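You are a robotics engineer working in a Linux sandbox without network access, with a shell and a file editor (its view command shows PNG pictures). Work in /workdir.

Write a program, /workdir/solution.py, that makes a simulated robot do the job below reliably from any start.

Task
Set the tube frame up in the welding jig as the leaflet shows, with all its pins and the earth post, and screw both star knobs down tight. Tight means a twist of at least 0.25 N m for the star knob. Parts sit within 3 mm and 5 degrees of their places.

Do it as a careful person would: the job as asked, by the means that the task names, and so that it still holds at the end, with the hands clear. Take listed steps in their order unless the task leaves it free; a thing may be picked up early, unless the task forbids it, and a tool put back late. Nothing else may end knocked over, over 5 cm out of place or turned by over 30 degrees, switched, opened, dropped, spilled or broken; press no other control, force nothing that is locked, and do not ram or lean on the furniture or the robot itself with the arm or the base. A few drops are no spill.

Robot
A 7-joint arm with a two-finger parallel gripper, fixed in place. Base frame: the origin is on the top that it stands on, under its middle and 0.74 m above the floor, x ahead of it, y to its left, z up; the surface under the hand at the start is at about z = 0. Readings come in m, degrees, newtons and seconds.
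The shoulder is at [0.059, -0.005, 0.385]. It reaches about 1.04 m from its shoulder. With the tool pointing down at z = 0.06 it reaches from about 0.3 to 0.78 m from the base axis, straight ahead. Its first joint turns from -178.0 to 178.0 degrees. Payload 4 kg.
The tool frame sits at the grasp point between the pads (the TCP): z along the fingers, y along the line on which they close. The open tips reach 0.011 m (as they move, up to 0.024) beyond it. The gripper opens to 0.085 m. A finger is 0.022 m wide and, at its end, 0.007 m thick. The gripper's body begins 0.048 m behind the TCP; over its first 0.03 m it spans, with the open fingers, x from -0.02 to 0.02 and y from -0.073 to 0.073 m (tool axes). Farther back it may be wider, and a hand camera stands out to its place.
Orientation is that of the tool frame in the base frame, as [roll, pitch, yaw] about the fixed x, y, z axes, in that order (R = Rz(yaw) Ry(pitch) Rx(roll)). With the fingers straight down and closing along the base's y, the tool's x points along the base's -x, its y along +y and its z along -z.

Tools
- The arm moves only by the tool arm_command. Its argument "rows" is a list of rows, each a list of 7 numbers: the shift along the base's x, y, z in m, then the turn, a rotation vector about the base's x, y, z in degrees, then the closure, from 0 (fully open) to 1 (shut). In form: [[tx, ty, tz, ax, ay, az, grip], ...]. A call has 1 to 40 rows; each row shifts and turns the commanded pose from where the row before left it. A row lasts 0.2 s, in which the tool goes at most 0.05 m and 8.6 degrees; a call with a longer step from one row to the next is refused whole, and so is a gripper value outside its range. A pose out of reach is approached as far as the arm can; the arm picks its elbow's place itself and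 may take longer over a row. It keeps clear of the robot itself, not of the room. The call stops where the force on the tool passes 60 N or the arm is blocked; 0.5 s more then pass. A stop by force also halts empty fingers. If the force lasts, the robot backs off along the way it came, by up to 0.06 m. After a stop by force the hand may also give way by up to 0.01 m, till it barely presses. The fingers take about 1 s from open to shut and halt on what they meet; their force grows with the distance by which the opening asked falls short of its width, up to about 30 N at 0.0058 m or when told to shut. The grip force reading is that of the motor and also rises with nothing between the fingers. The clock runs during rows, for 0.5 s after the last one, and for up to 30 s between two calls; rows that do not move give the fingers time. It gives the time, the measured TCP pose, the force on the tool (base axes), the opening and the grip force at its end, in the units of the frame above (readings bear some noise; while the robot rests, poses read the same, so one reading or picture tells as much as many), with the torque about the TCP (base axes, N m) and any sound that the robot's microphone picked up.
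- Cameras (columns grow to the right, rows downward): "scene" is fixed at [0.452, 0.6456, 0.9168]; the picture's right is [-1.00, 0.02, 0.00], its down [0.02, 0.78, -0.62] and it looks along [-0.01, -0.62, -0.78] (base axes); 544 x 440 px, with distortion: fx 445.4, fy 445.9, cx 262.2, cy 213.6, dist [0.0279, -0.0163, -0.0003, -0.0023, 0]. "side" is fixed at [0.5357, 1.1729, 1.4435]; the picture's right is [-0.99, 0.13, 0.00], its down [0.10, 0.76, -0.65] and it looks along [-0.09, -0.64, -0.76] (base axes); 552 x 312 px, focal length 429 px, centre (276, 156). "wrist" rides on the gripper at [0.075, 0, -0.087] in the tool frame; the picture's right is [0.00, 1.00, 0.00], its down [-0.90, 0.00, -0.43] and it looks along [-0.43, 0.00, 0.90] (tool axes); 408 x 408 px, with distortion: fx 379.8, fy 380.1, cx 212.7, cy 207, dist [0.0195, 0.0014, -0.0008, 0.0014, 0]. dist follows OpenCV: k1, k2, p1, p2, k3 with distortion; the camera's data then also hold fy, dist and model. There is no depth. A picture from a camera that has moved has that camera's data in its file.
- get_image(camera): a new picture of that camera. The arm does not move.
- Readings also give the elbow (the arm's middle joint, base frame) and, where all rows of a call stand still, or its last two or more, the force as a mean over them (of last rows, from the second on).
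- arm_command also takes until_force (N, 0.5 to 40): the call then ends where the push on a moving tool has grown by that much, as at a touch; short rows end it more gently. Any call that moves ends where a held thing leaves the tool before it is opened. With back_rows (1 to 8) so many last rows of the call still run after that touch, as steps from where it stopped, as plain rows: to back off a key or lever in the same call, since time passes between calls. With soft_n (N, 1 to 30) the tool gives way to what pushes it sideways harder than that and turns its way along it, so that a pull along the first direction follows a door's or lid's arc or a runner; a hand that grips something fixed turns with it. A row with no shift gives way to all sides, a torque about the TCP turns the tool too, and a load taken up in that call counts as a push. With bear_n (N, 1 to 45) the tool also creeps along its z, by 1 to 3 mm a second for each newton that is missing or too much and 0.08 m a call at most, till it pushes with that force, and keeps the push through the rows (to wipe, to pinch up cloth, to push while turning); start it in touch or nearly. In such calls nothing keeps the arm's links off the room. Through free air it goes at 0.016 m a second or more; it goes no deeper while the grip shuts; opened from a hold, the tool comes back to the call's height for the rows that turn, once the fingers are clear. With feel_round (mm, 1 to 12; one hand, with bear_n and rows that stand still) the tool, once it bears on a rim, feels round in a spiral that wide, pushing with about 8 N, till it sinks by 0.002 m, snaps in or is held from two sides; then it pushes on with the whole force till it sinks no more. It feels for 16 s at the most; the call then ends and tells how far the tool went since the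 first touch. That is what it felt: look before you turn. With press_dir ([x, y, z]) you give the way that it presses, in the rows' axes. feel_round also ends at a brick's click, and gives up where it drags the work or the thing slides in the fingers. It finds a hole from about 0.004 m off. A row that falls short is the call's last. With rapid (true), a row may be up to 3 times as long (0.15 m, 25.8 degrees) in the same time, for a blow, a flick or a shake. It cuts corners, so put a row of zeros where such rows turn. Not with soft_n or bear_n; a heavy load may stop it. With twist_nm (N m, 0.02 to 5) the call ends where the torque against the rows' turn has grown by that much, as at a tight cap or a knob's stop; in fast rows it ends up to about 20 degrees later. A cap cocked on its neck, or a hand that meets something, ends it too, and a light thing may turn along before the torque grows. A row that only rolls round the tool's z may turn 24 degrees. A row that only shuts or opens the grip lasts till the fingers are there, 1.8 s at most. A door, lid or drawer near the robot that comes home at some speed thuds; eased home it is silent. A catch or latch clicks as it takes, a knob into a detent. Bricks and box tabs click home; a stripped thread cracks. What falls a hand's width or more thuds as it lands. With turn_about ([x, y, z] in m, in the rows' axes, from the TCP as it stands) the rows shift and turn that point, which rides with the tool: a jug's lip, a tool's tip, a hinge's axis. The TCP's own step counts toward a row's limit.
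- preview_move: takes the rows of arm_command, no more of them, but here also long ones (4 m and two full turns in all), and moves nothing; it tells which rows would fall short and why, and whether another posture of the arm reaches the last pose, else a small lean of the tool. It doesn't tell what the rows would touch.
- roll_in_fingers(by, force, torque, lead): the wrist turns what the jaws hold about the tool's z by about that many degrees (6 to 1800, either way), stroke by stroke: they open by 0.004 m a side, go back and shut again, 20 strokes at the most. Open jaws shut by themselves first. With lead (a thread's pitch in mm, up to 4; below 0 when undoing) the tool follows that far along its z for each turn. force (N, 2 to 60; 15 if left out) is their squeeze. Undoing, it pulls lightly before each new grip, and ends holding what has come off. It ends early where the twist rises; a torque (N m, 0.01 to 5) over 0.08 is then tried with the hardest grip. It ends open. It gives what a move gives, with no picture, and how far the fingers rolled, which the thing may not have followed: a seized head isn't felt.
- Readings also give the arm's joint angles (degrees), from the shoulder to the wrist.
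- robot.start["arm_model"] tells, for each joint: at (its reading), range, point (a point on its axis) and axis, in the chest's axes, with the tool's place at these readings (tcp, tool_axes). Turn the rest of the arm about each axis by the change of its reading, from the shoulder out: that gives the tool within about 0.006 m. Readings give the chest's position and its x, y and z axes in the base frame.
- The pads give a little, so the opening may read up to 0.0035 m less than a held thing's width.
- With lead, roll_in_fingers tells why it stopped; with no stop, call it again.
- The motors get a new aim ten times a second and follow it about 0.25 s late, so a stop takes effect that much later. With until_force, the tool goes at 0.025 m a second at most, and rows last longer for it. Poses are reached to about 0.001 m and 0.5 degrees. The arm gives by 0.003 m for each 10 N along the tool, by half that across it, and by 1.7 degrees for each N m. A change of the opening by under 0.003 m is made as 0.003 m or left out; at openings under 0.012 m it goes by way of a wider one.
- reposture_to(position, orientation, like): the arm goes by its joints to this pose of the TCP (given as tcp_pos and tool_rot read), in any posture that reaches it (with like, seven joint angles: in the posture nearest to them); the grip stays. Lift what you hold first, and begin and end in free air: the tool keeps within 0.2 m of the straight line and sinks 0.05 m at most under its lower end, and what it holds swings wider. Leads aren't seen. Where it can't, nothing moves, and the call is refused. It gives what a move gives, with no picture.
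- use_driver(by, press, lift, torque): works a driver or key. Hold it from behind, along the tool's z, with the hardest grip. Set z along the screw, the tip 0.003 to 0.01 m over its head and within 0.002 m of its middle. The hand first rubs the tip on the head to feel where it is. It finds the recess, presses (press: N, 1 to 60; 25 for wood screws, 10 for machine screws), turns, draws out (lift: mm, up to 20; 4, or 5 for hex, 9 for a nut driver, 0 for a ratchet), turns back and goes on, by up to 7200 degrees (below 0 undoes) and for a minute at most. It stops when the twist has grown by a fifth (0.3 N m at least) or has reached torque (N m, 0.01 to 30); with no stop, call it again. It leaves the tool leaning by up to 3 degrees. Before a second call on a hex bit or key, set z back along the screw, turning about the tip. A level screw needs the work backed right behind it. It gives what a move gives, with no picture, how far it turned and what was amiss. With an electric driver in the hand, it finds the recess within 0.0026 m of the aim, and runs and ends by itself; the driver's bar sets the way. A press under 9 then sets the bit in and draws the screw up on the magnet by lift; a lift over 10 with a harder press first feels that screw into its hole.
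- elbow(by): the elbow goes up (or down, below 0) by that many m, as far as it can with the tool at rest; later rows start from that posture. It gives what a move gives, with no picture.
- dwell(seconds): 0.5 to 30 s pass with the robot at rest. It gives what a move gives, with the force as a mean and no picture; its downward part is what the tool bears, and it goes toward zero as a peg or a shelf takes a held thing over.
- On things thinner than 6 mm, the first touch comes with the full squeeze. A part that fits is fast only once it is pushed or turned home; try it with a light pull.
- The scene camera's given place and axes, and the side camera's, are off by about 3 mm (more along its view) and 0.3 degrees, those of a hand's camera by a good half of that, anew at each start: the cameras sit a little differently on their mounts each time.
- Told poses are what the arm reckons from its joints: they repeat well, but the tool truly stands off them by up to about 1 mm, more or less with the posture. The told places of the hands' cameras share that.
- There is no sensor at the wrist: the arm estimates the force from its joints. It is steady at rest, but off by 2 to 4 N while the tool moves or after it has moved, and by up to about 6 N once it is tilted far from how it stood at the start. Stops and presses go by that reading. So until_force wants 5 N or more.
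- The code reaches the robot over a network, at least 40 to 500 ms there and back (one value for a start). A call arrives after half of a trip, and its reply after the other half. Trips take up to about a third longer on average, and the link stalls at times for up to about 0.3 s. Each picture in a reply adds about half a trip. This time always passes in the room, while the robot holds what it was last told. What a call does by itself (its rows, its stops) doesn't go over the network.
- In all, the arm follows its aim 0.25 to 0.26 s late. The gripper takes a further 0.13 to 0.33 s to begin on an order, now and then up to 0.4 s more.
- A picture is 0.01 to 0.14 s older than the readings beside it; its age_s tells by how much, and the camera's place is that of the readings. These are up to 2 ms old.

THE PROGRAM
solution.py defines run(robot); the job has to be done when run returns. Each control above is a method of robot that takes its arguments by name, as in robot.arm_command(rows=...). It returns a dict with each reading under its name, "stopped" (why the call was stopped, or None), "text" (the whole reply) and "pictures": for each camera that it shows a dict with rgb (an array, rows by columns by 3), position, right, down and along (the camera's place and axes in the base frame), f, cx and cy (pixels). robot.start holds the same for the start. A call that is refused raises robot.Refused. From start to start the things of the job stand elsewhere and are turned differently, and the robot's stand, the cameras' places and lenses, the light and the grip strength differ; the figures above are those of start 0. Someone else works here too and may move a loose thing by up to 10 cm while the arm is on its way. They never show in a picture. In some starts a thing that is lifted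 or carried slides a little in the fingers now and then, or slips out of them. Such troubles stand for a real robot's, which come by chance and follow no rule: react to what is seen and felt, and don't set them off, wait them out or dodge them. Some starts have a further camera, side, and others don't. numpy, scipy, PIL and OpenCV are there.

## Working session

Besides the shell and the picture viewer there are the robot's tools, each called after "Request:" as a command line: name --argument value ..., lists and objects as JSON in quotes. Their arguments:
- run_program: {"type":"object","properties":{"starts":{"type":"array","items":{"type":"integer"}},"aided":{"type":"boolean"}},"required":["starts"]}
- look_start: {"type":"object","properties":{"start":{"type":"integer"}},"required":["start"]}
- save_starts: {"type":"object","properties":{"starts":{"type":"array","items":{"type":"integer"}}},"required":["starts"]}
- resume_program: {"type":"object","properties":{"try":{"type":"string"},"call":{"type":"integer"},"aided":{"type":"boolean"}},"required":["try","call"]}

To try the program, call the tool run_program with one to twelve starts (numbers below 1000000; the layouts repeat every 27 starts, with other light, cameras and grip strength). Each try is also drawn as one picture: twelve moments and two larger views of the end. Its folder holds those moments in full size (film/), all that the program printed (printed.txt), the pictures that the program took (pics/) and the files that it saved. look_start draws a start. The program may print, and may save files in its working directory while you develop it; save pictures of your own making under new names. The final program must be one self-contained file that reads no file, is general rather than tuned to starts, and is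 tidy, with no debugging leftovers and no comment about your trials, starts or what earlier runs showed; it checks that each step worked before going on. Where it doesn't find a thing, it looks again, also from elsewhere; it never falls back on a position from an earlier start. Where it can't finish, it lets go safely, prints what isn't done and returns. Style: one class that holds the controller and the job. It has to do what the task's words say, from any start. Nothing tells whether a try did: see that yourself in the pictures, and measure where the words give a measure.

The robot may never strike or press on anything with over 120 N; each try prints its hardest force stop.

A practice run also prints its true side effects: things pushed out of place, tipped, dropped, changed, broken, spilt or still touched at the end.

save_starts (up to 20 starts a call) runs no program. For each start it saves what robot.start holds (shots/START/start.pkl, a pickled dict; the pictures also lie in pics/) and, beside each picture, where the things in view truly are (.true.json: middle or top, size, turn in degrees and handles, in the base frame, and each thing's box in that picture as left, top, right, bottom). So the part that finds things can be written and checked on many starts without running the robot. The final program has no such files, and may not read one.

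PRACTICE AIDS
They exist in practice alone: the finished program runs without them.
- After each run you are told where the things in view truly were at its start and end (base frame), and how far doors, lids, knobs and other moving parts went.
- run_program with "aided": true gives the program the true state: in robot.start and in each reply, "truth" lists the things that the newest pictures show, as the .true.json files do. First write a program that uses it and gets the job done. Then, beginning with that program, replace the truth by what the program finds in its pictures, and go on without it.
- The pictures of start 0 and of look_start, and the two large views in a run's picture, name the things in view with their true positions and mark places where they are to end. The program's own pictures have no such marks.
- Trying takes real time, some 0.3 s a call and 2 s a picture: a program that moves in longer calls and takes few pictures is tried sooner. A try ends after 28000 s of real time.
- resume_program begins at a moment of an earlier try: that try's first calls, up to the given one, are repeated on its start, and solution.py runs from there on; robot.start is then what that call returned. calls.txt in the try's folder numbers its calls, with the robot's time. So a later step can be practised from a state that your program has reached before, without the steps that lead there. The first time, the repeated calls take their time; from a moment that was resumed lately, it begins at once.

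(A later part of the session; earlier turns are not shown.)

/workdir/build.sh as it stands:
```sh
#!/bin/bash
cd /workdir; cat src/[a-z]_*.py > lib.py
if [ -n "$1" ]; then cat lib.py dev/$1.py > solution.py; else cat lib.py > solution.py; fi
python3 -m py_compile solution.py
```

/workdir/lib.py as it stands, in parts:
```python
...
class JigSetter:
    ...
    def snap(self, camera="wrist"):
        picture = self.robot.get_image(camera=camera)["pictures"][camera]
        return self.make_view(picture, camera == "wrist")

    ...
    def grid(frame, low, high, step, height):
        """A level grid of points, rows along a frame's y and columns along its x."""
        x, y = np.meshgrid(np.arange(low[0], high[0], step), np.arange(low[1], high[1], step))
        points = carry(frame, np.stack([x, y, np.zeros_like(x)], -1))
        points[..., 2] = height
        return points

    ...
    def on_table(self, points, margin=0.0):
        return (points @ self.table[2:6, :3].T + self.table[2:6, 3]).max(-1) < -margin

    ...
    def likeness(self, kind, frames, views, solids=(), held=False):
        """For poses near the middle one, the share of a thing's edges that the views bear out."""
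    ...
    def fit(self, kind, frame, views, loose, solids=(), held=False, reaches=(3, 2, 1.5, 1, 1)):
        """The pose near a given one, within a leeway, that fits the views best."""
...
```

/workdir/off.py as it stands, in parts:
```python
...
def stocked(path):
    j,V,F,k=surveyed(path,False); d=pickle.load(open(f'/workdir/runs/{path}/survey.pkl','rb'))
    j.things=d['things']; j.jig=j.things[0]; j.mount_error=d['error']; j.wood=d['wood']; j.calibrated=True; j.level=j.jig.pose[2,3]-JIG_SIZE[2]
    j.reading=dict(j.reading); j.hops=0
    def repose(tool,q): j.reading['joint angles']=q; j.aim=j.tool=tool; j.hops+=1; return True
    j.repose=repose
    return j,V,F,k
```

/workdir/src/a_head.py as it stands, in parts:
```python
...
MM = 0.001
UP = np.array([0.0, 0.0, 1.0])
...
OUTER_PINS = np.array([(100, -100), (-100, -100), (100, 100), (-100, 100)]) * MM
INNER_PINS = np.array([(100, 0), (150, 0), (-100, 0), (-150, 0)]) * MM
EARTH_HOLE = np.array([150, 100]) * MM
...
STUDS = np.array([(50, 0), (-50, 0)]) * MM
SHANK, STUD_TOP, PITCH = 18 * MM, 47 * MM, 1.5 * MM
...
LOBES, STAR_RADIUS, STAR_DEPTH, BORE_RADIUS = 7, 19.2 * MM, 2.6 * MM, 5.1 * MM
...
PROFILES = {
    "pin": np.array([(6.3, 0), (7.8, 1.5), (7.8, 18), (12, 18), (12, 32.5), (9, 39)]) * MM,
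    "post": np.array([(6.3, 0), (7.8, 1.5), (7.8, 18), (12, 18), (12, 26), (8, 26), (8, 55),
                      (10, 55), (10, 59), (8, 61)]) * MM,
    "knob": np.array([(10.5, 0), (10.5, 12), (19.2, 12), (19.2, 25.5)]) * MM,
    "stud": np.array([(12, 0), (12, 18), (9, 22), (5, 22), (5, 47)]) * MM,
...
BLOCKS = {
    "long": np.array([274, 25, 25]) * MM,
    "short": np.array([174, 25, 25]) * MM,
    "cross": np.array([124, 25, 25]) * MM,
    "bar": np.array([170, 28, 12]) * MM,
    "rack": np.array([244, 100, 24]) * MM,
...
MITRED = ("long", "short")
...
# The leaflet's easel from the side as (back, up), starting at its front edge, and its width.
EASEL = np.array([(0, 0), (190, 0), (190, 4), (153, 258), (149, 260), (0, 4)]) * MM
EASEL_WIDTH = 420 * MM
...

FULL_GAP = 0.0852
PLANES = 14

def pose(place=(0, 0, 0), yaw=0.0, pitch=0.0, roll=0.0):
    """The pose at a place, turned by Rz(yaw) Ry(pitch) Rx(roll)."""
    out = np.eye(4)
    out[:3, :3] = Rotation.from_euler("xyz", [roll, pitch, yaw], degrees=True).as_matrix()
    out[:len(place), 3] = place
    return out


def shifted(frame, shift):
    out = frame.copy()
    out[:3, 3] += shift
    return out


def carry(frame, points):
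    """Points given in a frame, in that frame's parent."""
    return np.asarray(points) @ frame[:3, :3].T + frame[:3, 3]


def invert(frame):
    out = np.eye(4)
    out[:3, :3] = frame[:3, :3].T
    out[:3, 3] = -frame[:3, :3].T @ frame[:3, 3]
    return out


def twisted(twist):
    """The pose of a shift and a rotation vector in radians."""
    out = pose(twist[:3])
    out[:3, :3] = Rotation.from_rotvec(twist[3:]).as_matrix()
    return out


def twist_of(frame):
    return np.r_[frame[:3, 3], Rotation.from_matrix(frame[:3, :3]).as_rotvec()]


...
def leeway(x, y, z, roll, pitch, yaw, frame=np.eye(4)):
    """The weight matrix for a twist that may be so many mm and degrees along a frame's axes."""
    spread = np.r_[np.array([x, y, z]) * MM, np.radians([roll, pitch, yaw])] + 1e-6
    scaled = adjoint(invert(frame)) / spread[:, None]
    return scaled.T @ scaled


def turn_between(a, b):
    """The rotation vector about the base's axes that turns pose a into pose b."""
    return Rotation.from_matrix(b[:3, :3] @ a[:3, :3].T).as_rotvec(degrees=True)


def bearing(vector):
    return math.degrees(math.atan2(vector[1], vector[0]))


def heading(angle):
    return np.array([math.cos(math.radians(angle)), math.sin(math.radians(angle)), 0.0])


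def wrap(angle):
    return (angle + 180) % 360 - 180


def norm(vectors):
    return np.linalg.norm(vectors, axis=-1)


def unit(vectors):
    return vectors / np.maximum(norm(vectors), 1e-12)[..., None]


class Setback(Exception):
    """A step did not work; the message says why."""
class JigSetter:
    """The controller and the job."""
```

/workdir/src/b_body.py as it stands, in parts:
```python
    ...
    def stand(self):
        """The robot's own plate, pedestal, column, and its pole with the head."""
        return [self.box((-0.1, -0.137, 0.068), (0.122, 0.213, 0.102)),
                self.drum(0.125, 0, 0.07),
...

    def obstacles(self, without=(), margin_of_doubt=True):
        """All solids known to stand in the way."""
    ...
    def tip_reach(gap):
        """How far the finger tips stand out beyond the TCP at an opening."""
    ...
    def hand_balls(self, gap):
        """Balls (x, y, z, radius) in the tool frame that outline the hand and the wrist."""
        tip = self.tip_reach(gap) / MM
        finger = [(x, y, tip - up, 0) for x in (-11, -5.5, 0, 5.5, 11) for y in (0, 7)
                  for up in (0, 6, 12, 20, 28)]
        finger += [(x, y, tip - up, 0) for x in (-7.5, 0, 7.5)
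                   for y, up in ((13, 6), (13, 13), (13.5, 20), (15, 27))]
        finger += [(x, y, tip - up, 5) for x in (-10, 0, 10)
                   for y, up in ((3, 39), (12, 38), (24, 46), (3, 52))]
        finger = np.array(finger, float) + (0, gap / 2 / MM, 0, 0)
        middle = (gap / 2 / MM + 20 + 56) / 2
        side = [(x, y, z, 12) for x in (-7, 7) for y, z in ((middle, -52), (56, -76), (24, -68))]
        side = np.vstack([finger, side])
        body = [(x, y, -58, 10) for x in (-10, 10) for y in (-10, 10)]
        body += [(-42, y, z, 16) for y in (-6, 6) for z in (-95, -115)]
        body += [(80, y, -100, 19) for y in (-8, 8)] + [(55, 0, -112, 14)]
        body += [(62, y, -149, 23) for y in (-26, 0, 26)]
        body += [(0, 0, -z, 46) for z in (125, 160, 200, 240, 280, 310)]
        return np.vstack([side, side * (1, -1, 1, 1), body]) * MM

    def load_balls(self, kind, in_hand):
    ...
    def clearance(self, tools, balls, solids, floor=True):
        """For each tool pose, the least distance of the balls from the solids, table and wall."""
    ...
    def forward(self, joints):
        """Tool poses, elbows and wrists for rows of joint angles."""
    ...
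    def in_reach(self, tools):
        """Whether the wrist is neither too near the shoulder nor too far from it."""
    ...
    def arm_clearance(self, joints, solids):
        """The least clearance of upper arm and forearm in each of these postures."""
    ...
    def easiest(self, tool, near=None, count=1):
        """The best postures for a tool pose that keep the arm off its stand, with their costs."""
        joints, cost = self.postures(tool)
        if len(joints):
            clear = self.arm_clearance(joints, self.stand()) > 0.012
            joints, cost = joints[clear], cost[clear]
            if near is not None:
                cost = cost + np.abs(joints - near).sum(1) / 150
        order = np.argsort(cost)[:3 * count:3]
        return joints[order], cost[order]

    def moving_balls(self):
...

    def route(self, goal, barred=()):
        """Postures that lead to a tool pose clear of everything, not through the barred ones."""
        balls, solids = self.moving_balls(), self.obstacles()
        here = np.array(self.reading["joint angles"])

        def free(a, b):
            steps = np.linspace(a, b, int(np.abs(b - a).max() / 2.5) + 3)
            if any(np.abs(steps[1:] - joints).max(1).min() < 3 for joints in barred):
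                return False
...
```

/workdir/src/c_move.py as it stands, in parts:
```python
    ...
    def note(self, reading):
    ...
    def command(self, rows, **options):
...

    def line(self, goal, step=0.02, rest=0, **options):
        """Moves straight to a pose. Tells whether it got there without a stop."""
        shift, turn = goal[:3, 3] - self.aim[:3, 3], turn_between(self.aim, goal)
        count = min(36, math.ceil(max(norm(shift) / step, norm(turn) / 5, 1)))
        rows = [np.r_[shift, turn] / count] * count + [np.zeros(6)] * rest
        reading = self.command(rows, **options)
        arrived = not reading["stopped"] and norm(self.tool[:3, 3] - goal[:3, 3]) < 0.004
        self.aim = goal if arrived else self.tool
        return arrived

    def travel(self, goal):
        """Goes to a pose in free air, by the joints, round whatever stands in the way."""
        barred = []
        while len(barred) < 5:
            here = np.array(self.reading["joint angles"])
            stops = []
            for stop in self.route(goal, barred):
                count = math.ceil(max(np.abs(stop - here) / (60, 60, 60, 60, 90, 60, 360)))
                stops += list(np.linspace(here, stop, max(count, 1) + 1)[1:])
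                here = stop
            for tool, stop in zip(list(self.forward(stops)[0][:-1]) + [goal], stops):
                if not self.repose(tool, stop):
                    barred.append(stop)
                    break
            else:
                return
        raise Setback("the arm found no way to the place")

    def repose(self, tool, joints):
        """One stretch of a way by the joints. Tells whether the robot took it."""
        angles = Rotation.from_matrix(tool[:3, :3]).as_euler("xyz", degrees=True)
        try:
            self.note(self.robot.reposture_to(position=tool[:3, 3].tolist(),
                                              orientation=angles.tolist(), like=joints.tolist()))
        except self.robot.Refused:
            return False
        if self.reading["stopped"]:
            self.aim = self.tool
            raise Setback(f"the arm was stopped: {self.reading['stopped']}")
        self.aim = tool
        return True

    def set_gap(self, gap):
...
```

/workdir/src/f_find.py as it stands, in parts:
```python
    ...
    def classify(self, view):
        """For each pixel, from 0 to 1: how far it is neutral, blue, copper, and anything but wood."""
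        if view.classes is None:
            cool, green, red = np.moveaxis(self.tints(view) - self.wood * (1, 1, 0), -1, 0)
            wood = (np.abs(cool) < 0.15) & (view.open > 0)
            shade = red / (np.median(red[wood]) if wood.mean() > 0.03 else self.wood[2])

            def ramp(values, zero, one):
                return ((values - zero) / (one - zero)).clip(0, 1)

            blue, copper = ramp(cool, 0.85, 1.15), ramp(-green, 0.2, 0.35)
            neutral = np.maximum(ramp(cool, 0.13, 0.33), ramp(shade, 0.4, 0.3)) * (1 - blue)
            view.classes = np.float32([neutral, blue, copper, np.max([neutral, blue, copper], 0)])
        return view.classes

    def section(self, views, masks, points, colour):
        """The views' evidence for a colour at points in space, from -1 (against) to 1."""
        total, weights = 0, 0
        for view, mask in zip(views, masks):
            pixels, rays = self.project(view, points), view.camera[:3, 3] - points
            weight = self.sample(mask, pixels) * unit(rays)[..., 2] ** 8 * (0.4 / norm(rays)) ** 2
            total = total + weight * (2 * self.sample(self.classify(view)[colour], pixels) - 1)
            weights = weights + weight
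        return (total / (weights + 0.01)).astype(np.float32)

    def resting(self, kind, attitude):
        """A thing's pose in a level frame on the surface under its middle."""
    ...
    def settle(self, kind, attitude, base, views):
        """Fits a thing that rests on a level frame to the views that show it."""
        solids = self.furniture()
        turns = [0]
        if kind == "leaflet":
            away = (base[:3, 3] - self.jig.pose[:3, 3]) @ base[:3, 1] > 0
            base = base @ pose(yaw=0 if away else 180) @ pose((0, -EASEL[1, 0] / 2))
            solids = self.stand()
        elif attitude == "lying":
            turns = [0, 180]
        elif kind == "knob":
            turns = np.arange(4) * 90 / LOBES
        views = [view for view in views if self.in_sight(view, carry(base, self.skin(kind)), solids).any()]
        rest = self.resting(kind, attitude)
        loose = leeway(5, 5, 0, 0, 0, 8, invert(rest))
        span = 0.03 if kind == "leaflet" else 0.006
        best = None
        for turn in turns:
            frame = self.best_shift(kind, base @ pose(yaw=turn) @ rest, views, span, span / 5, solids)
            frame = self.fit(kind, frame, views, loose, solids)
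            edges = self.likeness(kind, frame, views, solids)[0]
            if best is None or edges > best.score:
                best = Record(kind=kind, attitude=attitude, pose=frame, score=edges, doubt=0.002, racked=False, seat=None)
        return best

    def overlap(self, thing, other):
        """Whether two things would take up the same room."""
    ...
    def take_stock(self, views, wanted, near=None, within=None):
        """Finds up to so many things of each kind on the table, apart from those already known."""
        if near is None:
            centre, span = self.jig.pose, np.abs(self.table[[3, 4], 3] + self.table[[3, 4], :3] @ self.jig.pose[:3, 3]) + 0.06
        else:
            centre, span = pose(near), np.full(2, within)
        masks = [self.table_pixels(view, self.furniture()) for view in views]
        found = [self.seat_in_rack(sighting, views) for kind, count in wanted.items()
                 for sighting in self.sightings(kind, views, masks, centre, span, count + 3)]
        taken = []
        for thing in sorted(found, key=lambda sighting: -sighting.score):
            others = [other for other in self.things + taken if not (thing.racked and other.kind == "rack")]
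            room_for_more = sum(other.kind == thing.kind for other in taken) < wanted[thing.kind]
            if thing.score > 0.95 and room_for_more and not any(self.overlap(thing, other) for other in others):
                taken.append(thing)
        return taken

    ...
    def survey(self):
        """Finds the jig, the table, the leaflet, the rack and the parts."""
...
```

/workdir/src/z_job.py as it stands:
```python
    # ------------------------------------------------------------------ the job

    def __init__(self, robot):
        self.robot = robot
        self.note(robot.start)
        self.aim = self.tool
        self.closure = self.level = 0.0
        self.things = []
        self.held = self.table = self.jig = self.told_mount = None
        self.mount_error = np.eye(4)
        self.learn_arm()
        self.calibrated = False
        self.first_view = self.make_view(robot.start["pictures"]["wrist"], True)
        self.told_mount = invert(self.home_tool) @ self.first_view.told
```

View /workdir/runs/009_start23/film.png

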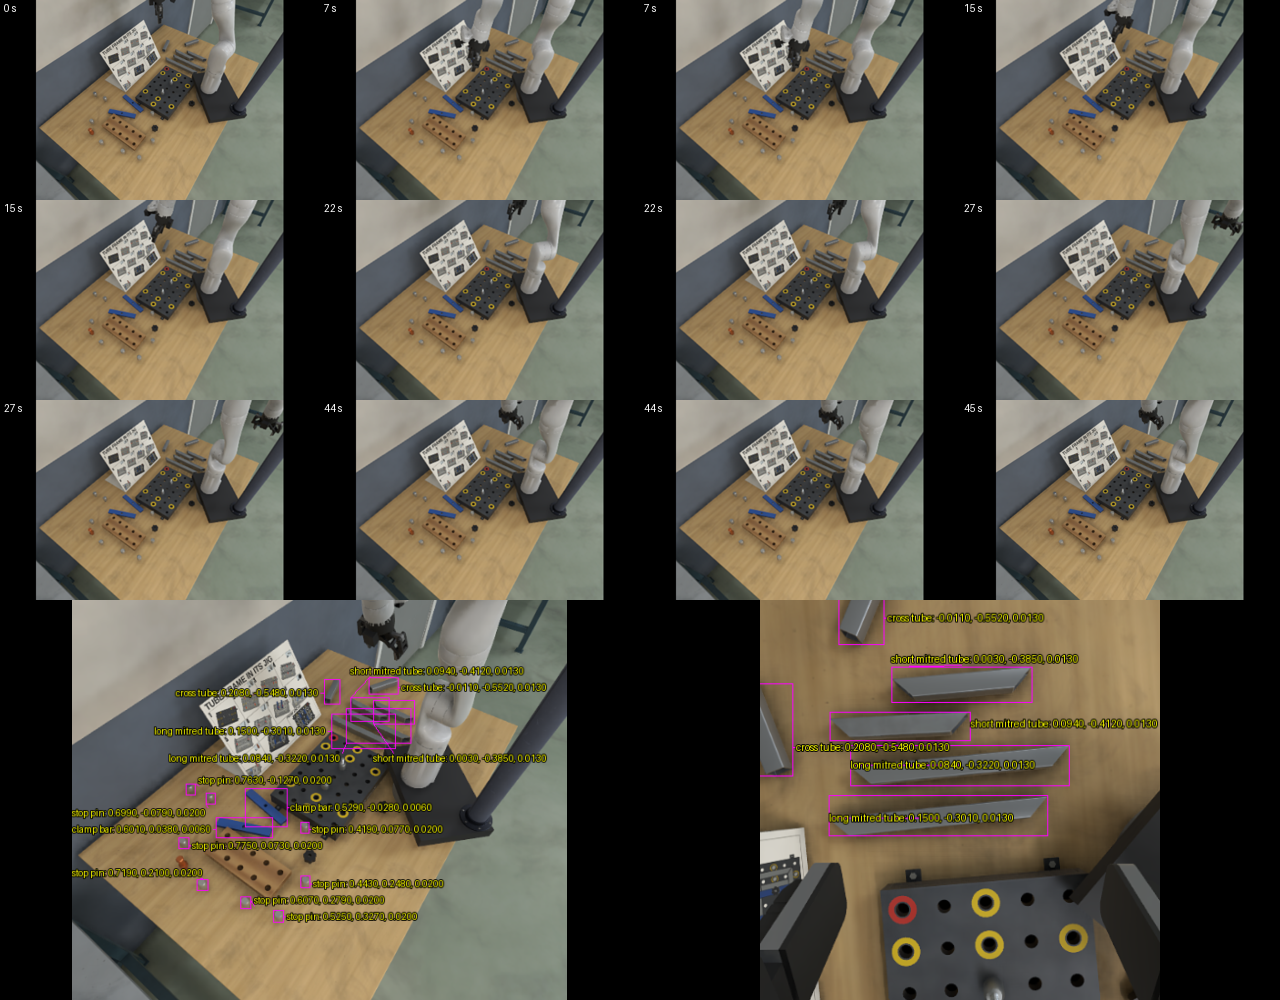

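```bash
cd /workdir && python3 - <<'EOF'
s=open('src/b_body.py').read()
a=s.index('    def route(self')
s=s[:a]+'''    def detours(self, here, end, scatter):
        """Postures to go by: over both ends of a way, round the stand, and some at random."""
        stops = []
        for joints in (here, end):
            tool = self.forward(joints)[0][0]
            offset = (tool[:3, 3] - self.shoulder) * (1, 1, 0)
            for rise, share in ((0.07, 0), (0.13, 0.3), (0.2, 1), (0, 0.6)):
                inward = (unit(offset) * 0.42 - offset) * share
                stops += list(self.easiest(shifted(tool, UP * rise + inward), joints, 2)[0])
            stops += list(joints + self.dice.normal(size=(scatter, 7)) * (30, 15, 30, 12, 20, 12, 20))
        for side, spin, (out, height) in itertools.product(range(-150, 91, 30), (here[6], end[6]),
                                                           ((0.3, 0.2), (0.42, 0.22), (0.42, 0.33))):
            hub = self.shoulder * (1, 1, 0) + heading(side) * out + UP * height
            stops += list(self.easiest(pose(hub, side + spin, roll=180))[0])
        stops = np.array(stops).reshape(-1, 7)
        return stops[((stops > self.limits[0] + 4) & (stops < self.limits[1] - 4)).all(1)]

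    def route(self, goal, barred=()):
        """Postures that lead to a tool pose clear of everything, not through the barred ones."""
        balls, solids = self.moving_balls(), self.obstacles()
        here = np.array(self.reading["joint angles"])

        def rooms(joints):
            return self.arm_clearance(joints, solids), self.clearance(self.forward(joints)[0], balls, solids)

        def free(a, b):
            steps = np.linspace(a, b, int(np.abs(b - a).max() / 2.5) + 3)
            if any(np.abs(steps[1:] - joints).max(1).min() < 3 for joints in barred):
                return False
            return all(room.min() >= min(wanted, room[0] - 0.001, room[-1] - 0.001)
                       for room, wanted in zip(rooms(steps), (0.008, 0.02)))

        ends, extra = self.easiest(goal, here, 3)
        if not len(ends):
            raise Setback("the place is out of reach")
        if free(here, ends[0]):
            return [ends[0]]
        for scatter in (0, 60):
            stops = self.detours(here, ends[0], scatter)
            arm, hand = rooms(stops)
            nodes = np.vstack([here, ends, stops[(arm > 0.01) & (hand > 0.02)]])
            costs = np.abs(nodes[:, None] - nodes).max(-1) + 25
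            passed = set()
            for _ in range(400):
                lengths, before = dijkstra(costs, indices=0, return_predecessors=True)
                totals = lengths[1:1 + len(ends)] + 60 * extra
                if not np.isfinite(totals.min()):
                    break
                way = [1 + int(np.argmin(totals))]
                while way[0] != 0:
                    way.insert(0, before[way[0]])
                for a, b in itertools.pairwise(way):
                    if (a, b) not in passed and not free(nodes[a], nodes[b]):
                        costs[a, b] = costs[b, a] = np.inf
                        break
                    passed.add((a, b))
                else:
                    return list(nodes[way[1:]])
        raise Setback("no clear way to the place")
'''
s=s.replace('''            clear = self.arm_clearance(joints, self.stand()) > 0.012
            joints, cost = joints[clear], cost[clear]
''','''            room = self.arm_clearance(joints, self.stand())
            joints, cost = joints[room > 0.012], (cost + 40 * (0.05 - room))[room > 0.012]
''')
s=s.replace('''        return np.vstack([side, side * (1, -1, 1, 1), body]) * MM''','''        return np.vstack([side, side * (1, -1, 1, 1), np.add(body, (0, 0, 0, 3))]) * MM''')
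open('src/b_body.py','w').write(s)
s=open('src/z_job.py').read()
s=s.replace("        self.things = []\n","        self.things = []\n        self.dice = np.random.default_rng(0)\n")
open('src/z_job.py','w').write(s)
s=open('src/f_find.py').read()
s=s.replace("return (total / (weights + 0.01)).astype(np.float32)","return ((total - 0.003) / (weights + 0.01)).astype(np.float32)")
s=s.replace("ramp(-green, 0.2, 0.35)","ramp(-green, 0.13, 0.25)")
s=s.replace('''            if thing.score > 0.95 and room_for_more and not any(self.overlap(thing, other) for other in others):''','''            sure = thing.score > (0.95 if thing.kind in ("pin", "knob", "long", "short", "cross") else 0.75)
            if sure and room_for_more and not any(self.overlap(thing, other) for other in others):''')
s=s.replace("score=edges, doubt=0.002,",'score=edges, doubt=0.01 if kind == "leaflet" else 0.0015,')
open('src/f_find.py','w').write(s)
s=open('src/a_head.py').read()
s=s.replace('[(0, 0), (190, 0), (190, 4), (153, 258), (149, 260), (0, 4)]','[(0, 0), (190, 0), (190, 4), (156, 262), (151, 263), (0, 4)]')
s=s.replace('''FULL_GAP = 0.0852
''','''# Where the fingers go on a resting part: the width between them, the places along the part,
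# and how high their lowest corner stays over the surface, the liked values first.
GRIPS = {
    ("pin", "upright"): (24, (0,), (20,)),
    ("pin", "lying"): (24, (10, 6, 13), (2,)),
    ("pin", "inverted"): (24, (0,), (7, 11)),
    ("post", "upright"): (24, (0,), (20,)),
    ("post", "lying"): (24, (-8, -3), (2,)),
    ("post", "inverted"): (24, (0,), (30,)),
    ("knob", "upright"): (37, (0,), (11,)),
    ("knob", "lying"): (37, (6,), (8,)),
    ("knob", "inverted"): (37, (0,), (2,)),
    ("long", "upright"): (25, (0, 20, -20, 40, -40), (7, 13, 18)),
    ("short", "upright"): (25, (28, -28, 0, 42, -42), (7, 13, 18)),
    ("cross", "upright"): (25, (28, -28, 0, 42, -42), (7, 13, 18)),
    ("bar", "upright"): (28, (0, 22, -22, 42, -42), (2.5, 5)),
}
HOVER, PEEK = 85 * MM, 42 * MM

FULL_GAP = 0.0852
''')
open('src/a_head.py','w').write(s)
EOF
cat > src/g_plan.py <<'EOF'

    # ------------------------------------------------------------------ planning

    def base_of(self, thing):
        """The level frame under the middle of a resting thing."""
        return thing.pose @ invert(self.resting(thing.kind, thing.attitude))

    @staticmethod
    def likewise(kind, attitude):
        """The turns about the vertical after which a resting part is the same to the fingers."""
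        if kind in MITRED or attitude == "lying":
            return [0]
        if kind == "knob":
            return np.arange(LOBES) * 360 / LOBES + 90
        return range(0, 360, 15 if kind in PROFILES else 180)

    def grips(self, kind, attitude):
        """Ways to grip a resting part, the liked ones first: cost, width, tool pose over its base."""
        width, places, lows = GRIPS[kind, attitude]
        tip, found = self.tip_reach(width * MM), []
        tilts = (0, 5, -5, 10, -10, 17, -17, 24, -24, 31, -31, 38, -38, 45, -45, 52, -52, 59)
        own = self.solids(kind, self.resting(kind, attitude))
        body = self.hand_balls(width * MM + 0.008)
        body = body[body[:, 3] > 0]
        for (rank, place), (depth, low), yaw, tilt in itertools.product(
                enumerate(places), enumerate(lows), (0, 180), tilts):
            corner = -np.clip(tilt / 5, -9, 9) * MM
            rise = (0.011 - abs(corner)) * math.sin(math.radians(abs(tilt)))
            tool = pose((place * MM, 0, low * MM + rise), yaw, -tilt, 180) @ pose((-corner, 0, -tip))
            end_unseen = kind in ("short", "cross") and place * tool[0, 0] <= 0
            cost = 0.25 * ((rank + 1) // 2) + 0.8 * depth + (tilt / 22) ** 2 + 0.01 * abs(min(tilt, 0)) + end_unseen
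            if kind == "knob":
                cost += abs(tilt)
            if abs(tilt) < 20 or self.clearance(tool, body, own, False)[0] > 0:
                found.append((cost, width * MM, tool))
        return sorted(found, key=lambda grip: grip[0])

    def way_in(self, tools, costs, width, margins, solids, bound):
        """The cheapest of some tool poses that the hand can come down to: cost, index, opening."""
        tools, costs = np.array(tools), np.array(costs, float)
        lifted = tools + pose(UP * HOVER) - np.eye(4)
        options = np.nonzero(self.in_reach(tools) & self.in_reach(lifted) & (costs < bound))[0]
        if len(options):
            options = options[self.clearance(tools[options], self.hand_balls(width), []) > 0.001]
        best = None
        for index in options:
            if costs[index] >= bound:
                continue
            ways = [self.easiest(tool)[1] for tool in (tools[index], lifted[index])]
            cost = costs[index] + max(way[0] if len(way) else np.inf for way in ways) / 2
            path = [shifted(tools[index], UP * rise * MM) for rise in (0, 7, 15, 25, 40, 60, 85)]
            for rank, margin in enumerate(margins):
                if cost + 0.3 * rank ** 1.5 < bound:
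                    room = self.clearance(path, self.hand_balls(width + 2 * margin * MM), solids, False).min()
                    total = cost + 0.3 * rank ** 1.5 + 300 * max(0, 0.006 - room)
                    if room > 0.0005 and total < bound:
                        best, bound = (total, index, width + 2 * margin * MM), total
        return best

    def way_out(self, thing, tool, width, solids):
        """Tool poses that take a gripped part up from where it rests, round any overhang."""
        load = self.load_balls(thing.kind, invert(tool) @ thing.pose)
        balls = np.vstack([self.hand_balls(width), load])
        outward = bearing(thing.pose[:3, 3] - self.shoulder)
        slides = [(rise, heading(outward + side) * length) for length in (0.03, 0.06, 0.09, 0.12)
                  for rise in (0.032, 0.004) for side in (0, 30, -30, 60, -60, 90, -90)]
        for rise, slide in [(HOVER / 2, 0 * UP)] + slides:
            corners = [UP * 0.003, UP * rise, UP * rise + slide, UP * HOVER + slide]
            path = [shifted(tool, shift) for a, b in itertools.pairwise(corners) for shift in np.linspace(a, b, 7)]
            room = self.clearance(path, balls, solids, False)
            if room.min() >= min(room[0] - 0.0005, 0.005) and self.in_reach(path).all():
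                return [shifted(tool, shift) for shift in corners[1 if slide.any() else 3:]]
        return None

    def plan_move(self, thing, goals, bound=np.inf):
        """The cheapest way to bring a part to one of some goals, given as cost and pose, or None."""
        solids = self.obstacles([thing])
        bare = self.obstacles([thing] + [other for other in self.things if thing.racked and other.kind == "rack"], False)
        rest, best = self.resting(thing.kind, thing.attitude), None
        bases = [self.base_of(thing) @ pose(yaw=turn) for turn in self.likewise(thing.kind, thing.attitude)]
        for cost, width, grip in self.grips(thing.kind, thing.attitude):
            if cost >= bound:
                break
            pick = self.way_in([base @ grip for base in bases], [cost] * len(bases), width,
                               (9, 6, 4, 2.5), solids, bound)
            if pick is None:
                continue
            in_hand = invert(grip) @ rest
            place = self.way_in([goal @ invert(in_hand) for _, goal in goals],
                                [pick[0] + extra for extra, _ in goals], width, (4, 2.5), solids, bound)
            if place is None:
                continue
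            tool = bases[pick[1]] @ grip
            lift = self.way_out(thing, tool, width, bare)
            if lift is not None:
                bound = place[0]
                best = Record(cost=bound, thing=thing, tool=tool, width=width, opening=pick[2], lift=lift,
                              in_hand=in_hand, goal=goals[place[1]][1], release=place[2], seat=None)
        return best

    def plan_seating(self, thing, seat, bound=np.inf):
        """A way to bring a part straight to its seat. A pin may be let go a little above it."""
        seated = self.jig.pose @ seat.pose
        turns = range(0, 360, 15) if thing.kind in PROFILES else self.likewise(thing.kind, "upright")
        drops = (0, 3, 6, 9) if thing.kind in ("pin", "post") else (0,)
        if thing.attitude == "inverted" or (thing.kind, thing.attitude) == ("knob", "lying"):
            return None
        goals = [(0.4 * drop, shifted(seated @ pose(yaw=turn), UP * drop * MM)) for drop in drops for turn in turns]
        plan = self.plan_move(thing, goals, bound)
        if plan is not None:
            plan.seat = seat
        return plan

    def free_spots(self, thing, attitude):
        """The part as it might rest at clear, handy spots of the table, the best first."""
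        cells = self.grid(self.jig.pose, (-0.9, -0.7), (0.9, 0.7), 0.03, self.level).reshape(-1, 3)
        reach = norm((cells - self.shoulder)[:, :2])
        cells = cells[self.on_table(cells, 0.07) & (reach > 0.3) & (reach < 0.66)]
        solids, skin = self.obstacles([thing]), self.skin(thing.kind)
        rest = self.resting(thing.kind, attitude)
        found = []
        for turn in (0, 45, -45, 90, -90, 180) if attitude == "lying" or thing.kind in BLOCKS else (0,):
            frames = np.array([pose(cell, bearing(cell - self.shoulder) + 180 + turn) @ rest for cell in cells])
            balls = np.vstack([np.c_[skin[::3], np.zeros(len(skin[::3]))], (*skin.mean(0), 0.05)])
            room = np.min([self.clearance(frames + pose(UP * rise) - np.eye(4), balls, solids, False)
                           for rise in (0, 0.06)], 0)
            costs = 40 * (0.05 - room) + 3 * norm(cells - thing.pose[:3, 3]) + abs(turn) / 200
            found += [(cost, frame) for cost, frame in zip(costs[room > 0], frames[room > 0])]
        spots = []
        for _, frame in sorted(found, key=lambda entry: entry[0]):
            if sum(norm(frame[:3, 3] - spot.pose[:3, 3]) < 0.09 for spot in spots) < 2 and len(spots) < 14:
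                spots.append(Record(**{**vars(thing), "attitude": attitude, "pose": frame, "racked": False}))
        return spots

    def plan_shift(self, thing, attitude, seat, depth):
        """A way to set a part down on the table so that it can be taken on from there."""
        for spot in self.free_spots(thing, attitude):
            turns = range(0, 360, 15) if thing.kind in PROFILES and attitude != "lying" else (0,)
            plan = self.plan_move(thing, [(0, spot.pose @ pose(yaw=turn)) for turn in turns])
            if plan is None:
                continue
            known = self.things
            self.things = [spot if other is thing else other for other in known]
            onward = self.plan_seating(spot, seat) or self.plan_turning(spot, seat, depth - 1)
            self.things = known
            if onward is not None:
                plan.spot = spot
                return plan
        return None

    def plan_turning(self, thing, seat, depth=2):
        """A way to bring a part a quarter turn nearer to upright."""
        if thing.attitude == "upright" or depth < 1:
            return None
        return self.plan_shift(thing, "upright" if thing.attitude == "lying" else "lying", seat, depth)
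EOF
cat >> src/z_job.py <<'EOF'

    @staticmethod
    def seats():
        """The parts' places in the jig, in the order of the leaflet."""
        def seat(kind, x, y, z=0.0, yaw=0):
            return Record(kind=kind, pose=pose((x, y, z), yaw), part=None)

        tube, bar = BLOCKS["long"][2], BLOCKS["bar"][2]
        return ([seat("pin", *hole, -SHANK) for hole in np.vstack([OUTER_PINS, INNER_PINS])]
                + [seat("long", 0, 0.075, yaw=0), seat("long", 0, -0.075, yaw=180),
                   seat("short", 0.125, 0, yaw=-90), seat("short", -0.125, 0, yaw=90),
                   seat("cross", 0.075, 0, yaw=90), seat("cross", -0.075, 0, yaw=90)]
                + [seat("bar", *stud, tube, 90) for stud in STUDS]
                + [seat("knob", *stud, tube + bar) for stud in STUDS]
                + [seat("post", *EARTH_HOLE, -SHANK)])
EOF
./build.sh survey
cat > t11.py <<'EOF'
from off import *
import time,sys
def tilt(T): return round(math.degrees(math.asin(np.clip(T[2,0],-1,1))))
def dry(p):
    j,V,F,k=stocked(p); t0=time.time(); out=[]
    j.things=j.things[:3]+[t for t in j.things[3:]]
    for seat in j.seats():
      for tries in range(4):
        parts=[t for t in j.things if t.kind==seat.kind and t.seat is None]
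        if not parts: out.append(seat.kind+':none'); break
        best=None
        for t in parts: best=j.plan_seating(t,seat,best.cost if best else np.inf) or best
        tag=''
        if best is None:
            for t in parts:
                best=j.plan_turning(t,seat) or j.plan_shift(t,t.attitude,seat,3)
                if best: tag='>'; break
        if best is None: out.append(seat.kind+':FAIL'); best=Record(thing=parts[0],seat=seat,goal=j.jig.pose@seat.pose)
        else:
            T2=best.goal@invert(best.in_hand)
            out.append('%s%s%s/%.0f%s'%(tag,seat.kind[:2],'' if tilt(best.tool)==tilt(T2)==0 else '(%d,%d)'%(tilt(best.tool),tilt(T2)),best.cost,'S' if len(best.lift)>1 else '')+('n' if best.opening-best.width<0.009 else ''))
        th=best.thing
        if best.seat is None: th.pose=best.spot.pose; th.attitude=best.spot.attitude; th.racked=False; continue
        th.pose=best.goal.copy(); th.pose[2,3]=(j.jig.pose@seat.pose)[2,3]; th.seat=seat; th.attitude='upright'; th.doubt=0; break
    print(k,'%.0fs'%(time.time()-t0),' '.join(out),flush=True)
for p in sys.argv[1:]: dry(p)
EOF
timeout 550 python3 t11.py 009_start1 009_start5 009_start12
```

```text
1 68s pi(-24,-24)/2 pi(5,5)/1 pi/1 pi/1 pi(-10,-10)/1 pi(-10,-10)/1 pi/1 pi(-10,-10)/1 lo/0 >lo/0 lo(-10,-10)/1S sh(-5,-5)/1 sh(10,10)/1 cr/1 cr/0 ba(-5,-5)/1 ba/2 kn(-5,-5)/5 kn(10,10)/10 po(5,5)/1
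5 54s pi(-17,-17)/2 pi/1 pi/1 pi/1 pi(-5,-5)/1 pi(5,5)/1 pi(5,5)/1 pi(24,-66)/8 lo/0 lo(-52,-52)/8 sh/1 sh/0 cr/0 cr/0 ba/1 ba/2 kn/0 kn/1 po/1
12 73s pi(-24,-24)/2 pi(-5,-5)/1 pi/1 pi/1 pi(-10,-10)/1 pi(-5,-5)/1 pi/1 pi/3 lo/0 >lo(-5,-5)/0 lo(17,17)/2 sh/1 sh/0 cr/0 cr/1 ba(-5,-5)/1 ba/1 kn(-5,-5)/5 kn/0 po/1
```

```bash
cd /workdir && python3 - <<'EOF'
s=open('src/c_move.py').read()
a=s.index('    def line('); b=s.index('    def travel')
s=s[:a]+'''    def line(self, goal, step=0.02, **options):
        """Moves straight to a pose. Tells whether it got there without a stop."""
        shift, turn = goal[:3, 3] - self.tool[:3, 3], turn_between(self.tool, goal)
        count = min(38, math.ceil(max(norm(shift) / step, norm(turn) / 5, 1)))
        reading = self.command([np.r_[shift, turn] / count] * count + [np.zeros(6)], **options)
        return not reading["stopped"] and norm(self.tool[:3, 3] - goal[:3, 3]) < 0.006

    def feel_to(self, goal, force=8):
        """Moves slowly to a pose, ending at a touch. Tells whether it got there without one."""
        return self.line(goal, 0.005, until_force=force)

'''+s[b:]
s=s.replace("            self.aim = self.tool\n","").replace("        self.aim = tool\n","")
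open('src/c_move.py','w').write(s)
s=open('src/z_job.py').read()
s=s.replace("        self.aim = self.tool\n","")
s=s.replace("        self.things = []\n","        self.things, self.ease = [], {}\n")
s+='''
    def install(self, seat):
        """Brings a part to its seat, with as many moves and fresh starts as that takes."""
        for _ in range(8):
            try:
                plan = self.fetch(seat)
                self.put(plan)
                if plan.seat is not None:
                    self.inspect(plan.thing, seat)
                    return
            except Setback as setback:
                print(f"{seat.kind}: {setback}")
                raise
        raise Setback(f"the {seat.kind} did not get to its place")
'''
open('src/z_job.py','w').write(s)
s=open('src/g_plan.py').read()
s=s.replace("            ways = [self.easiest(tool)[1] for tool in (tools[index], lifted[index])]\n            cost = costs[index] + max(way[0] if len(way) else np.inf for way in ways) / 2\n",
"            cost = costs[index] + self.strain(tools[index]) / 2\n")
s=s.replace('''    def way_in(self''','''    def strain(self, tool):
        """How awkward the arm is at a tool pose and when it hovers over it."""
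        key = tool.round(3).tobytes()
        if key not in self.ease:
            costs = [self.easiest(shifted(tool, UP * rise))[1] for rise in (0, HOVER)]
            self.ease[key] = max(cost[0] if len(cost) else np.inf for cost in costs)
        return self.ease[key]

    def way_in(self''')
s=s.replace("+ 0.01 * abs(min(tilt, 0)) + end_unseen","+ end_unseen\n            cost += 0.3 * (tilt != 0) + 0.01 * max(-tilt, 0)")
s=s.replace('''                plan.spot = spot
''','''                plan.spot, plan.cost = spot, plan.cost + onward.cost + 2
''')
s+='''
    def plan(self, parts, seat):
        """The best next move towards a seat for one of some parts: straight there, or to the table."""
        best = None
        for part in sorted(parts, key=lambda part: norm(part.pose[:3, 3] - self.jig.pose[:3, 3])):
            if best is None or best.cost > 1.5:
                best = self.plan_seating(part, seat, best.cost - 0.2 if best else 12) or best
        for part in parts:
            if best is None or best.cost > 4:
                other = self.plan_turning(part, seat) or self.plan_shift(part, part.attitude, seat, 3)
                if other is not None and (best is None or other.cost < best.cost):
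                    best = other
        return best
'''
open('src/g_plan.py','w').write(s)
s=open('src/f_find.py').read()
s+='''
    def relocate(self, thing, view, within):
        """Updates a part from a view that should show it near its known place. Tells whether it did."""
        known, base = self.things, self.base_of(thing)
        self.things = [other for other in known if other is not thing]
        found = self.take_stock([view], {thing.kind: 1}, base[:3, 3], within + norm(self.skin(thing.kind)).max())
        self.things = known
        unmoved = self.settle(thing.kind, thing.attitude, base, [view])
        unmoved.racked = thing.racked
        if unmoved.score > 0.42:
            unmoved.score += 0.7
            found.append(unmoved)
        if found:
            vars(thing).update(vars(max(found, key=lambda sighting: sighting.score)))
        return bool(found)
'''
open('src/f_find.py','w').write(s)
EOF
cat > src/h_handle.py <<'EOF'

    # ------------------------------------------------------------------ handling parts

    def loose(self, kind):
        return [thing for thing in self.things if thing.kind == kind and thing.seat is None]

    def fetch(self, seat):
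        """Picks up a part for a seat, after a last look from just above it. Returns the plan for it."""
        plan = self.plan(self.loose(seat.kind), seat)
        for _ in range(5):
            if plan is None:
                raise Setback("found no way to grip it")
            thing = plan.thing
            self.set_gap(plan.opening)
            self.travel(shifted(plan.tool, UP * HOVER))
            before, attitude = thing.pose, thing.attitude
            if not self.relocate(thing, self.snap(), 0.03):
                raise Setback("it is no longer where it was")
            thing.doubt = 0.0005
            if thing.kind in PROFILES and attitude != "lying":
                turn = bearing(before[:, 0]) - bearing(thing.pose[:, 0])
                turn -= wrap(turn * LOBES) / LOBES if thing.kind == "knob" else 0
                thing.pose = pose(thing.pose[:3, 3], turn) @ pose(-thing.pose[:3, 3]) @ thing.pose
            change = thing.pose @ invert(before)
            moved = norm(carry(thing.pose, self.skin(thing.kind)) - carry(before, self.skin(thing.kind))).max()
            if thing.attitude == attitude and (moved < 0.004 or thing.kind == "knob" and moved < 0.009):
                plan.tool, plan.lift = change @ plan.tool, [change @ tool for tool in plan.lift]
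                self.pick(plan)
                return plan
            plan = self.plan([thing], seat)
        raise Setback("it does not stay put")

    def pick(self, plan):
        """Comes down on a part from above it, grips it and lifts it."""
        self.line(shifted(plan.tool, UP * 0.06))
        if not self.feel_to(plan.tool):
            raise Setback("the fingers met something on the way down")
        in_hand = invert(self.tool) @ plan.thing.pose
        self.set_gap(0)
        self.things = [thing for thing in self.things if thing is not plan.thing]
        self.held = Record(kind=plan.thing.kind, in_hand=self.centred(in_hand, plan.in_hand), width=plan.width)
        self.check_grip()
        for tool in plan.lift:
            self.line(tool, 0.015)
        self.check_grip()

    @staticmethod
    def centred(in_hand, planned):
        """A part's pose in the hand once the pads have squared and centred it."""
        off = twist_of(in_hand @ invert(planned))
        return twisted(off * (1, 0, 1, 0, 1, 0)) @ planned

    def check_grip(self):
        if not -0.0045 < self.gap - self.held.width < 0.002:
            raise Setback("it is not between the fingers")

    def check_hold(self, view):
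        """Measures how the held part sits between the fingers."""
        held = self.held
        pads = invert(held.in_hand) @ pose((0, 0, self.tip_reach(self.gap) - 0.007))
        frame = self.fit(held.kind, view.tool @ held.in_hand, [view], leeway(1.5, 0.4, 1, 0.3, 1.5, 0.3, pads),
                         held=True, reaches=(4, 3, 2, 1.5, 1, 1))
        held.in_hand = invert(view.tool) @ frame

    def jig_in(self, view):
        """The jig's pose as one close view shows it, which takes out the arm's own errors there."""
        before = [thing for thing in self.things if thing.seat is not None]
        solids = [solid - (0, 0, 0, 0.002) for thing in before for solid in self.solids(thing.kind, thing.pose)]
        if self.held:
            solids += [solid - (0, 0, 0, 0.002) for solid in self.solids(self.held.kind, view.tool @ self.held.in_hand)]
        arm = leeway(0.7, 0.7, 0.7, 0.05, 0.05, 0.15, invert(self.jig.pose) @ view.tool)
        return self.fit("jig", self.jig.pose, [view], arm, solids)

    def put(self, plan):
        """Carries the held part to its goal and lets go of it there."""
        self.travel(shifted(plan.goal @ invert(self.held.in_hand), UP * HOVER))
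        self.check_grip()
        self.line(shifted(plan.goal @ invert(self.held.in_hand), UP * PEEK))
        view = self.snap()
        self.check_hold(view)
        goal = plan.goal if plan.seat is None else self.jig_in(view) @ invert(self.jig.pose) @ plan.goal
        tool = goal @ invert(self.held.in_hand)
        for rise in (PEEK - 0.008, PEEK - 0.012):
            self.line(shifted(tool, UP * rise))
        self.feel_to(shifted(tool, -UP * 0.001))
        short = self.tool[2, 3] - tool[2, 3]
        thing = plan.thing
        if plan.seat is not None and thing.kind == "knob":
            self.screw()
        elif short > 0.003:
            raise Setback(f"it stopped {short / MM:.0f} mm short of its place")
        self.set_gap(plan.release)
        self.held = None
        if plan.seat is None:
            thing.pose, thing.attitude = plan.goal, plan.spot.attitude
        else:
            thing.pose, thing.attitude = self.jig.pose @ plan.seat.pose, "upright"
        thing.seat, thing.racked, thing.doubt = plan.seat, False, 0.0
        self.things.append(thing)
        self.line(shifted(self.tool, UP * HOVER))

    def screw(self):
        for _ in range(4):
            self.note(self.robot.roll_in_fingers(by=1800, force=25, torque=0.4, lead=PITCH / MM))
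            if self.reading["stopped"]:
                break

    def inspect(self, thing, seat):
        view = self.snap()
EOF
cat > dev/job.py <<'EOF'


import pickle, time, traceback, glob
RESUME = None
UPTO = 19
np.set_printoptions(precision=2, suppress=True, linewidth=220)
LOG = open('log.txt', 'w')
def log(*a): print(*a, file=LOG, flush=True)
def tw(T): t = twist_of(T); return np.r_[t[:3] * 1000, np.degrees(t[3:])]
class Spy:
    def __init__(s, r): s.r = r; s.start = r.start; s.Refused = r.Refused; s.n = 0
    def __getattr__(s, name):
        def call(**k):
            try: o = getattr(s.r, name)(**k)
            except s.r.Refused as e: log('   REFUSED', name, str(e)[:150], k.get('like')); raise
            s.n += 1
            if name == 'get_image': log(' #%d image' % s.n); return o
            a = {x: y for x, y in k.items() if x not in ('rows', 'position', 'orientation', 'like')}
            if 'rows' in k: r = np.array(k['rows']); a['d'] = np.r_[r[:, :3].sum(0) * 1000, r[:, 3:6].sum(0), r[-1, 6]].round(2).tolist()
            log(' #%d t%.0f' % (s.n, o['time_s']), name[:7], a, '->', np.array(o['tcp_pos']) * 1000, np.array(o['tool_rot']), 'F', np.array(o['ft_force']), 'gap %.1f' % (o['finger_gap'] * 1000),
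                ('q %s' % np.round(o['joint angles']).astype(int)) if name[0] == 'r' else '', 'STOP ' + o['stopped'] if o['stopped'] else '',
                '\n      ' + o['text'][:700].replace('\n', ' | ') if name in ('roll_in_fingers',) or 'feel_round' in k or 'twist_nm' in k else '')
            return o
        return call
def wrapm(name, after):
    f = getattr(JigSetter, name, None)
    if f is None: return
    def g(self, *a, **k):
        pre = self.held.in_hand if self.held else None; t = time.process_time()
        r = f(self, *a, **k); after(self, a, r, pre, time.process_time() - t); return r
    setattr(JigSetter, name, g)
def tilt(T): return round(math.degrees(math.asin(np.clip(T[2, 0], -1, 1))))
def keep(self, a, v, pre, t):
    w = Record(**{**vars(v), 'rgb': v.rgb.astype(np.uint8), 'held': Record(**vars(self.held)) if self.held else None, 'things': pickle.loads(pickle.dumps(self.things))})
    pickle.dump(w, open('view%03d.pkl' % self.robot.n, 'wb'))
wrapm('snap', keep)
wrapm('plan', lambda s, a, p, pre, t: log('PLAN %.1fs' % t, None if p is None else (p.thing.kind, p.thing.attitude, p.thing.pose[:3, 3] * 1000, 'seat' if p.seat else 'spot', 'cost %.1f' % p.cost, 'tilt', tilt(p.tool), tilt(p.goal @ invert(p.in_hand)), 'open %.0f' % (p.opening * 1000), 'hand', p.in_hand[:3, 3] * 1000, len(p.lift))))
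wrapm('relocate', lambda s, a, r, pre, t: log('RELOC %.1fs' % t, r, a[0].kind, a[0].attitude, a[0].pose[:3, 3] * 1000, 'yaw %.1f score %.2f' % (bearing(a[0].pose[:, 0]), a[0].score)))
wrapm('check_hold', lambda s, a, r, pre, t: log('HOLD', tw(pose((0, 0, -0.017)) @ s.held.in_hand @ invert(pre) @ pose((0, 0, 0.017))), 'like %.2f' % s.likeness(s.held.kind, a[0].tool @ s.held.in_hand, [a[0]], held=True)[0]))
wrapm('jig_in', lambda s, a, r, pre, t: log('JIG', tw(invert(a[0].tool) @ r @ invert(s.jig.pose) @ a[0].tool)))


def run(robot):
    t0 = time.time(); spy = Spy(robot)
    if RESUME:
        j = JigSetter.__new__(JigSetter); state, seats, first, spy.n = pickle.load(open('/workdir/runs/%s/ck%02d.pkl' % RESUME, 'rb'))
        vars(j).update(state); j.robot = spy
    else:
        j = JigSetter(spy); j.survey(); seats = j.seats(); first = 0
        log('SURVEY', [(t.kind, t.attitude[0], (t.pose[:2, 3] * 1000).round().tolist()) for t in j.things[1:]])
    try:
        for i, seat in list(enumerate(seats))[first:UPTO]:
            pickle.dump(({k: v for k, v in vars(j).items() if k != 'robot'}, seats, i, spy.n), open('ck%02d.pkl' % i, 'wb'))
            log('=== SEAT', i, seat.kind, seat.pose[:3, 3] * 1000, 'call', spy.n)
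            j.install(seat)
        i += 1
        pickle.dump(({k: v for k, v in vars(j).items() if k != 'robot'}, seats, i, spy.n), open('ck%02d.pkl' % i, 'wb'))
    except Exception:
        log(traceback.format_exc()); print('FAILED at seat', i, traceback.format_exc().splitlines()[-1])
    print('real', round(time.time() - t0), 'calls', spy.n)
EOF
./build.sh job
```

```text
(no output)
```

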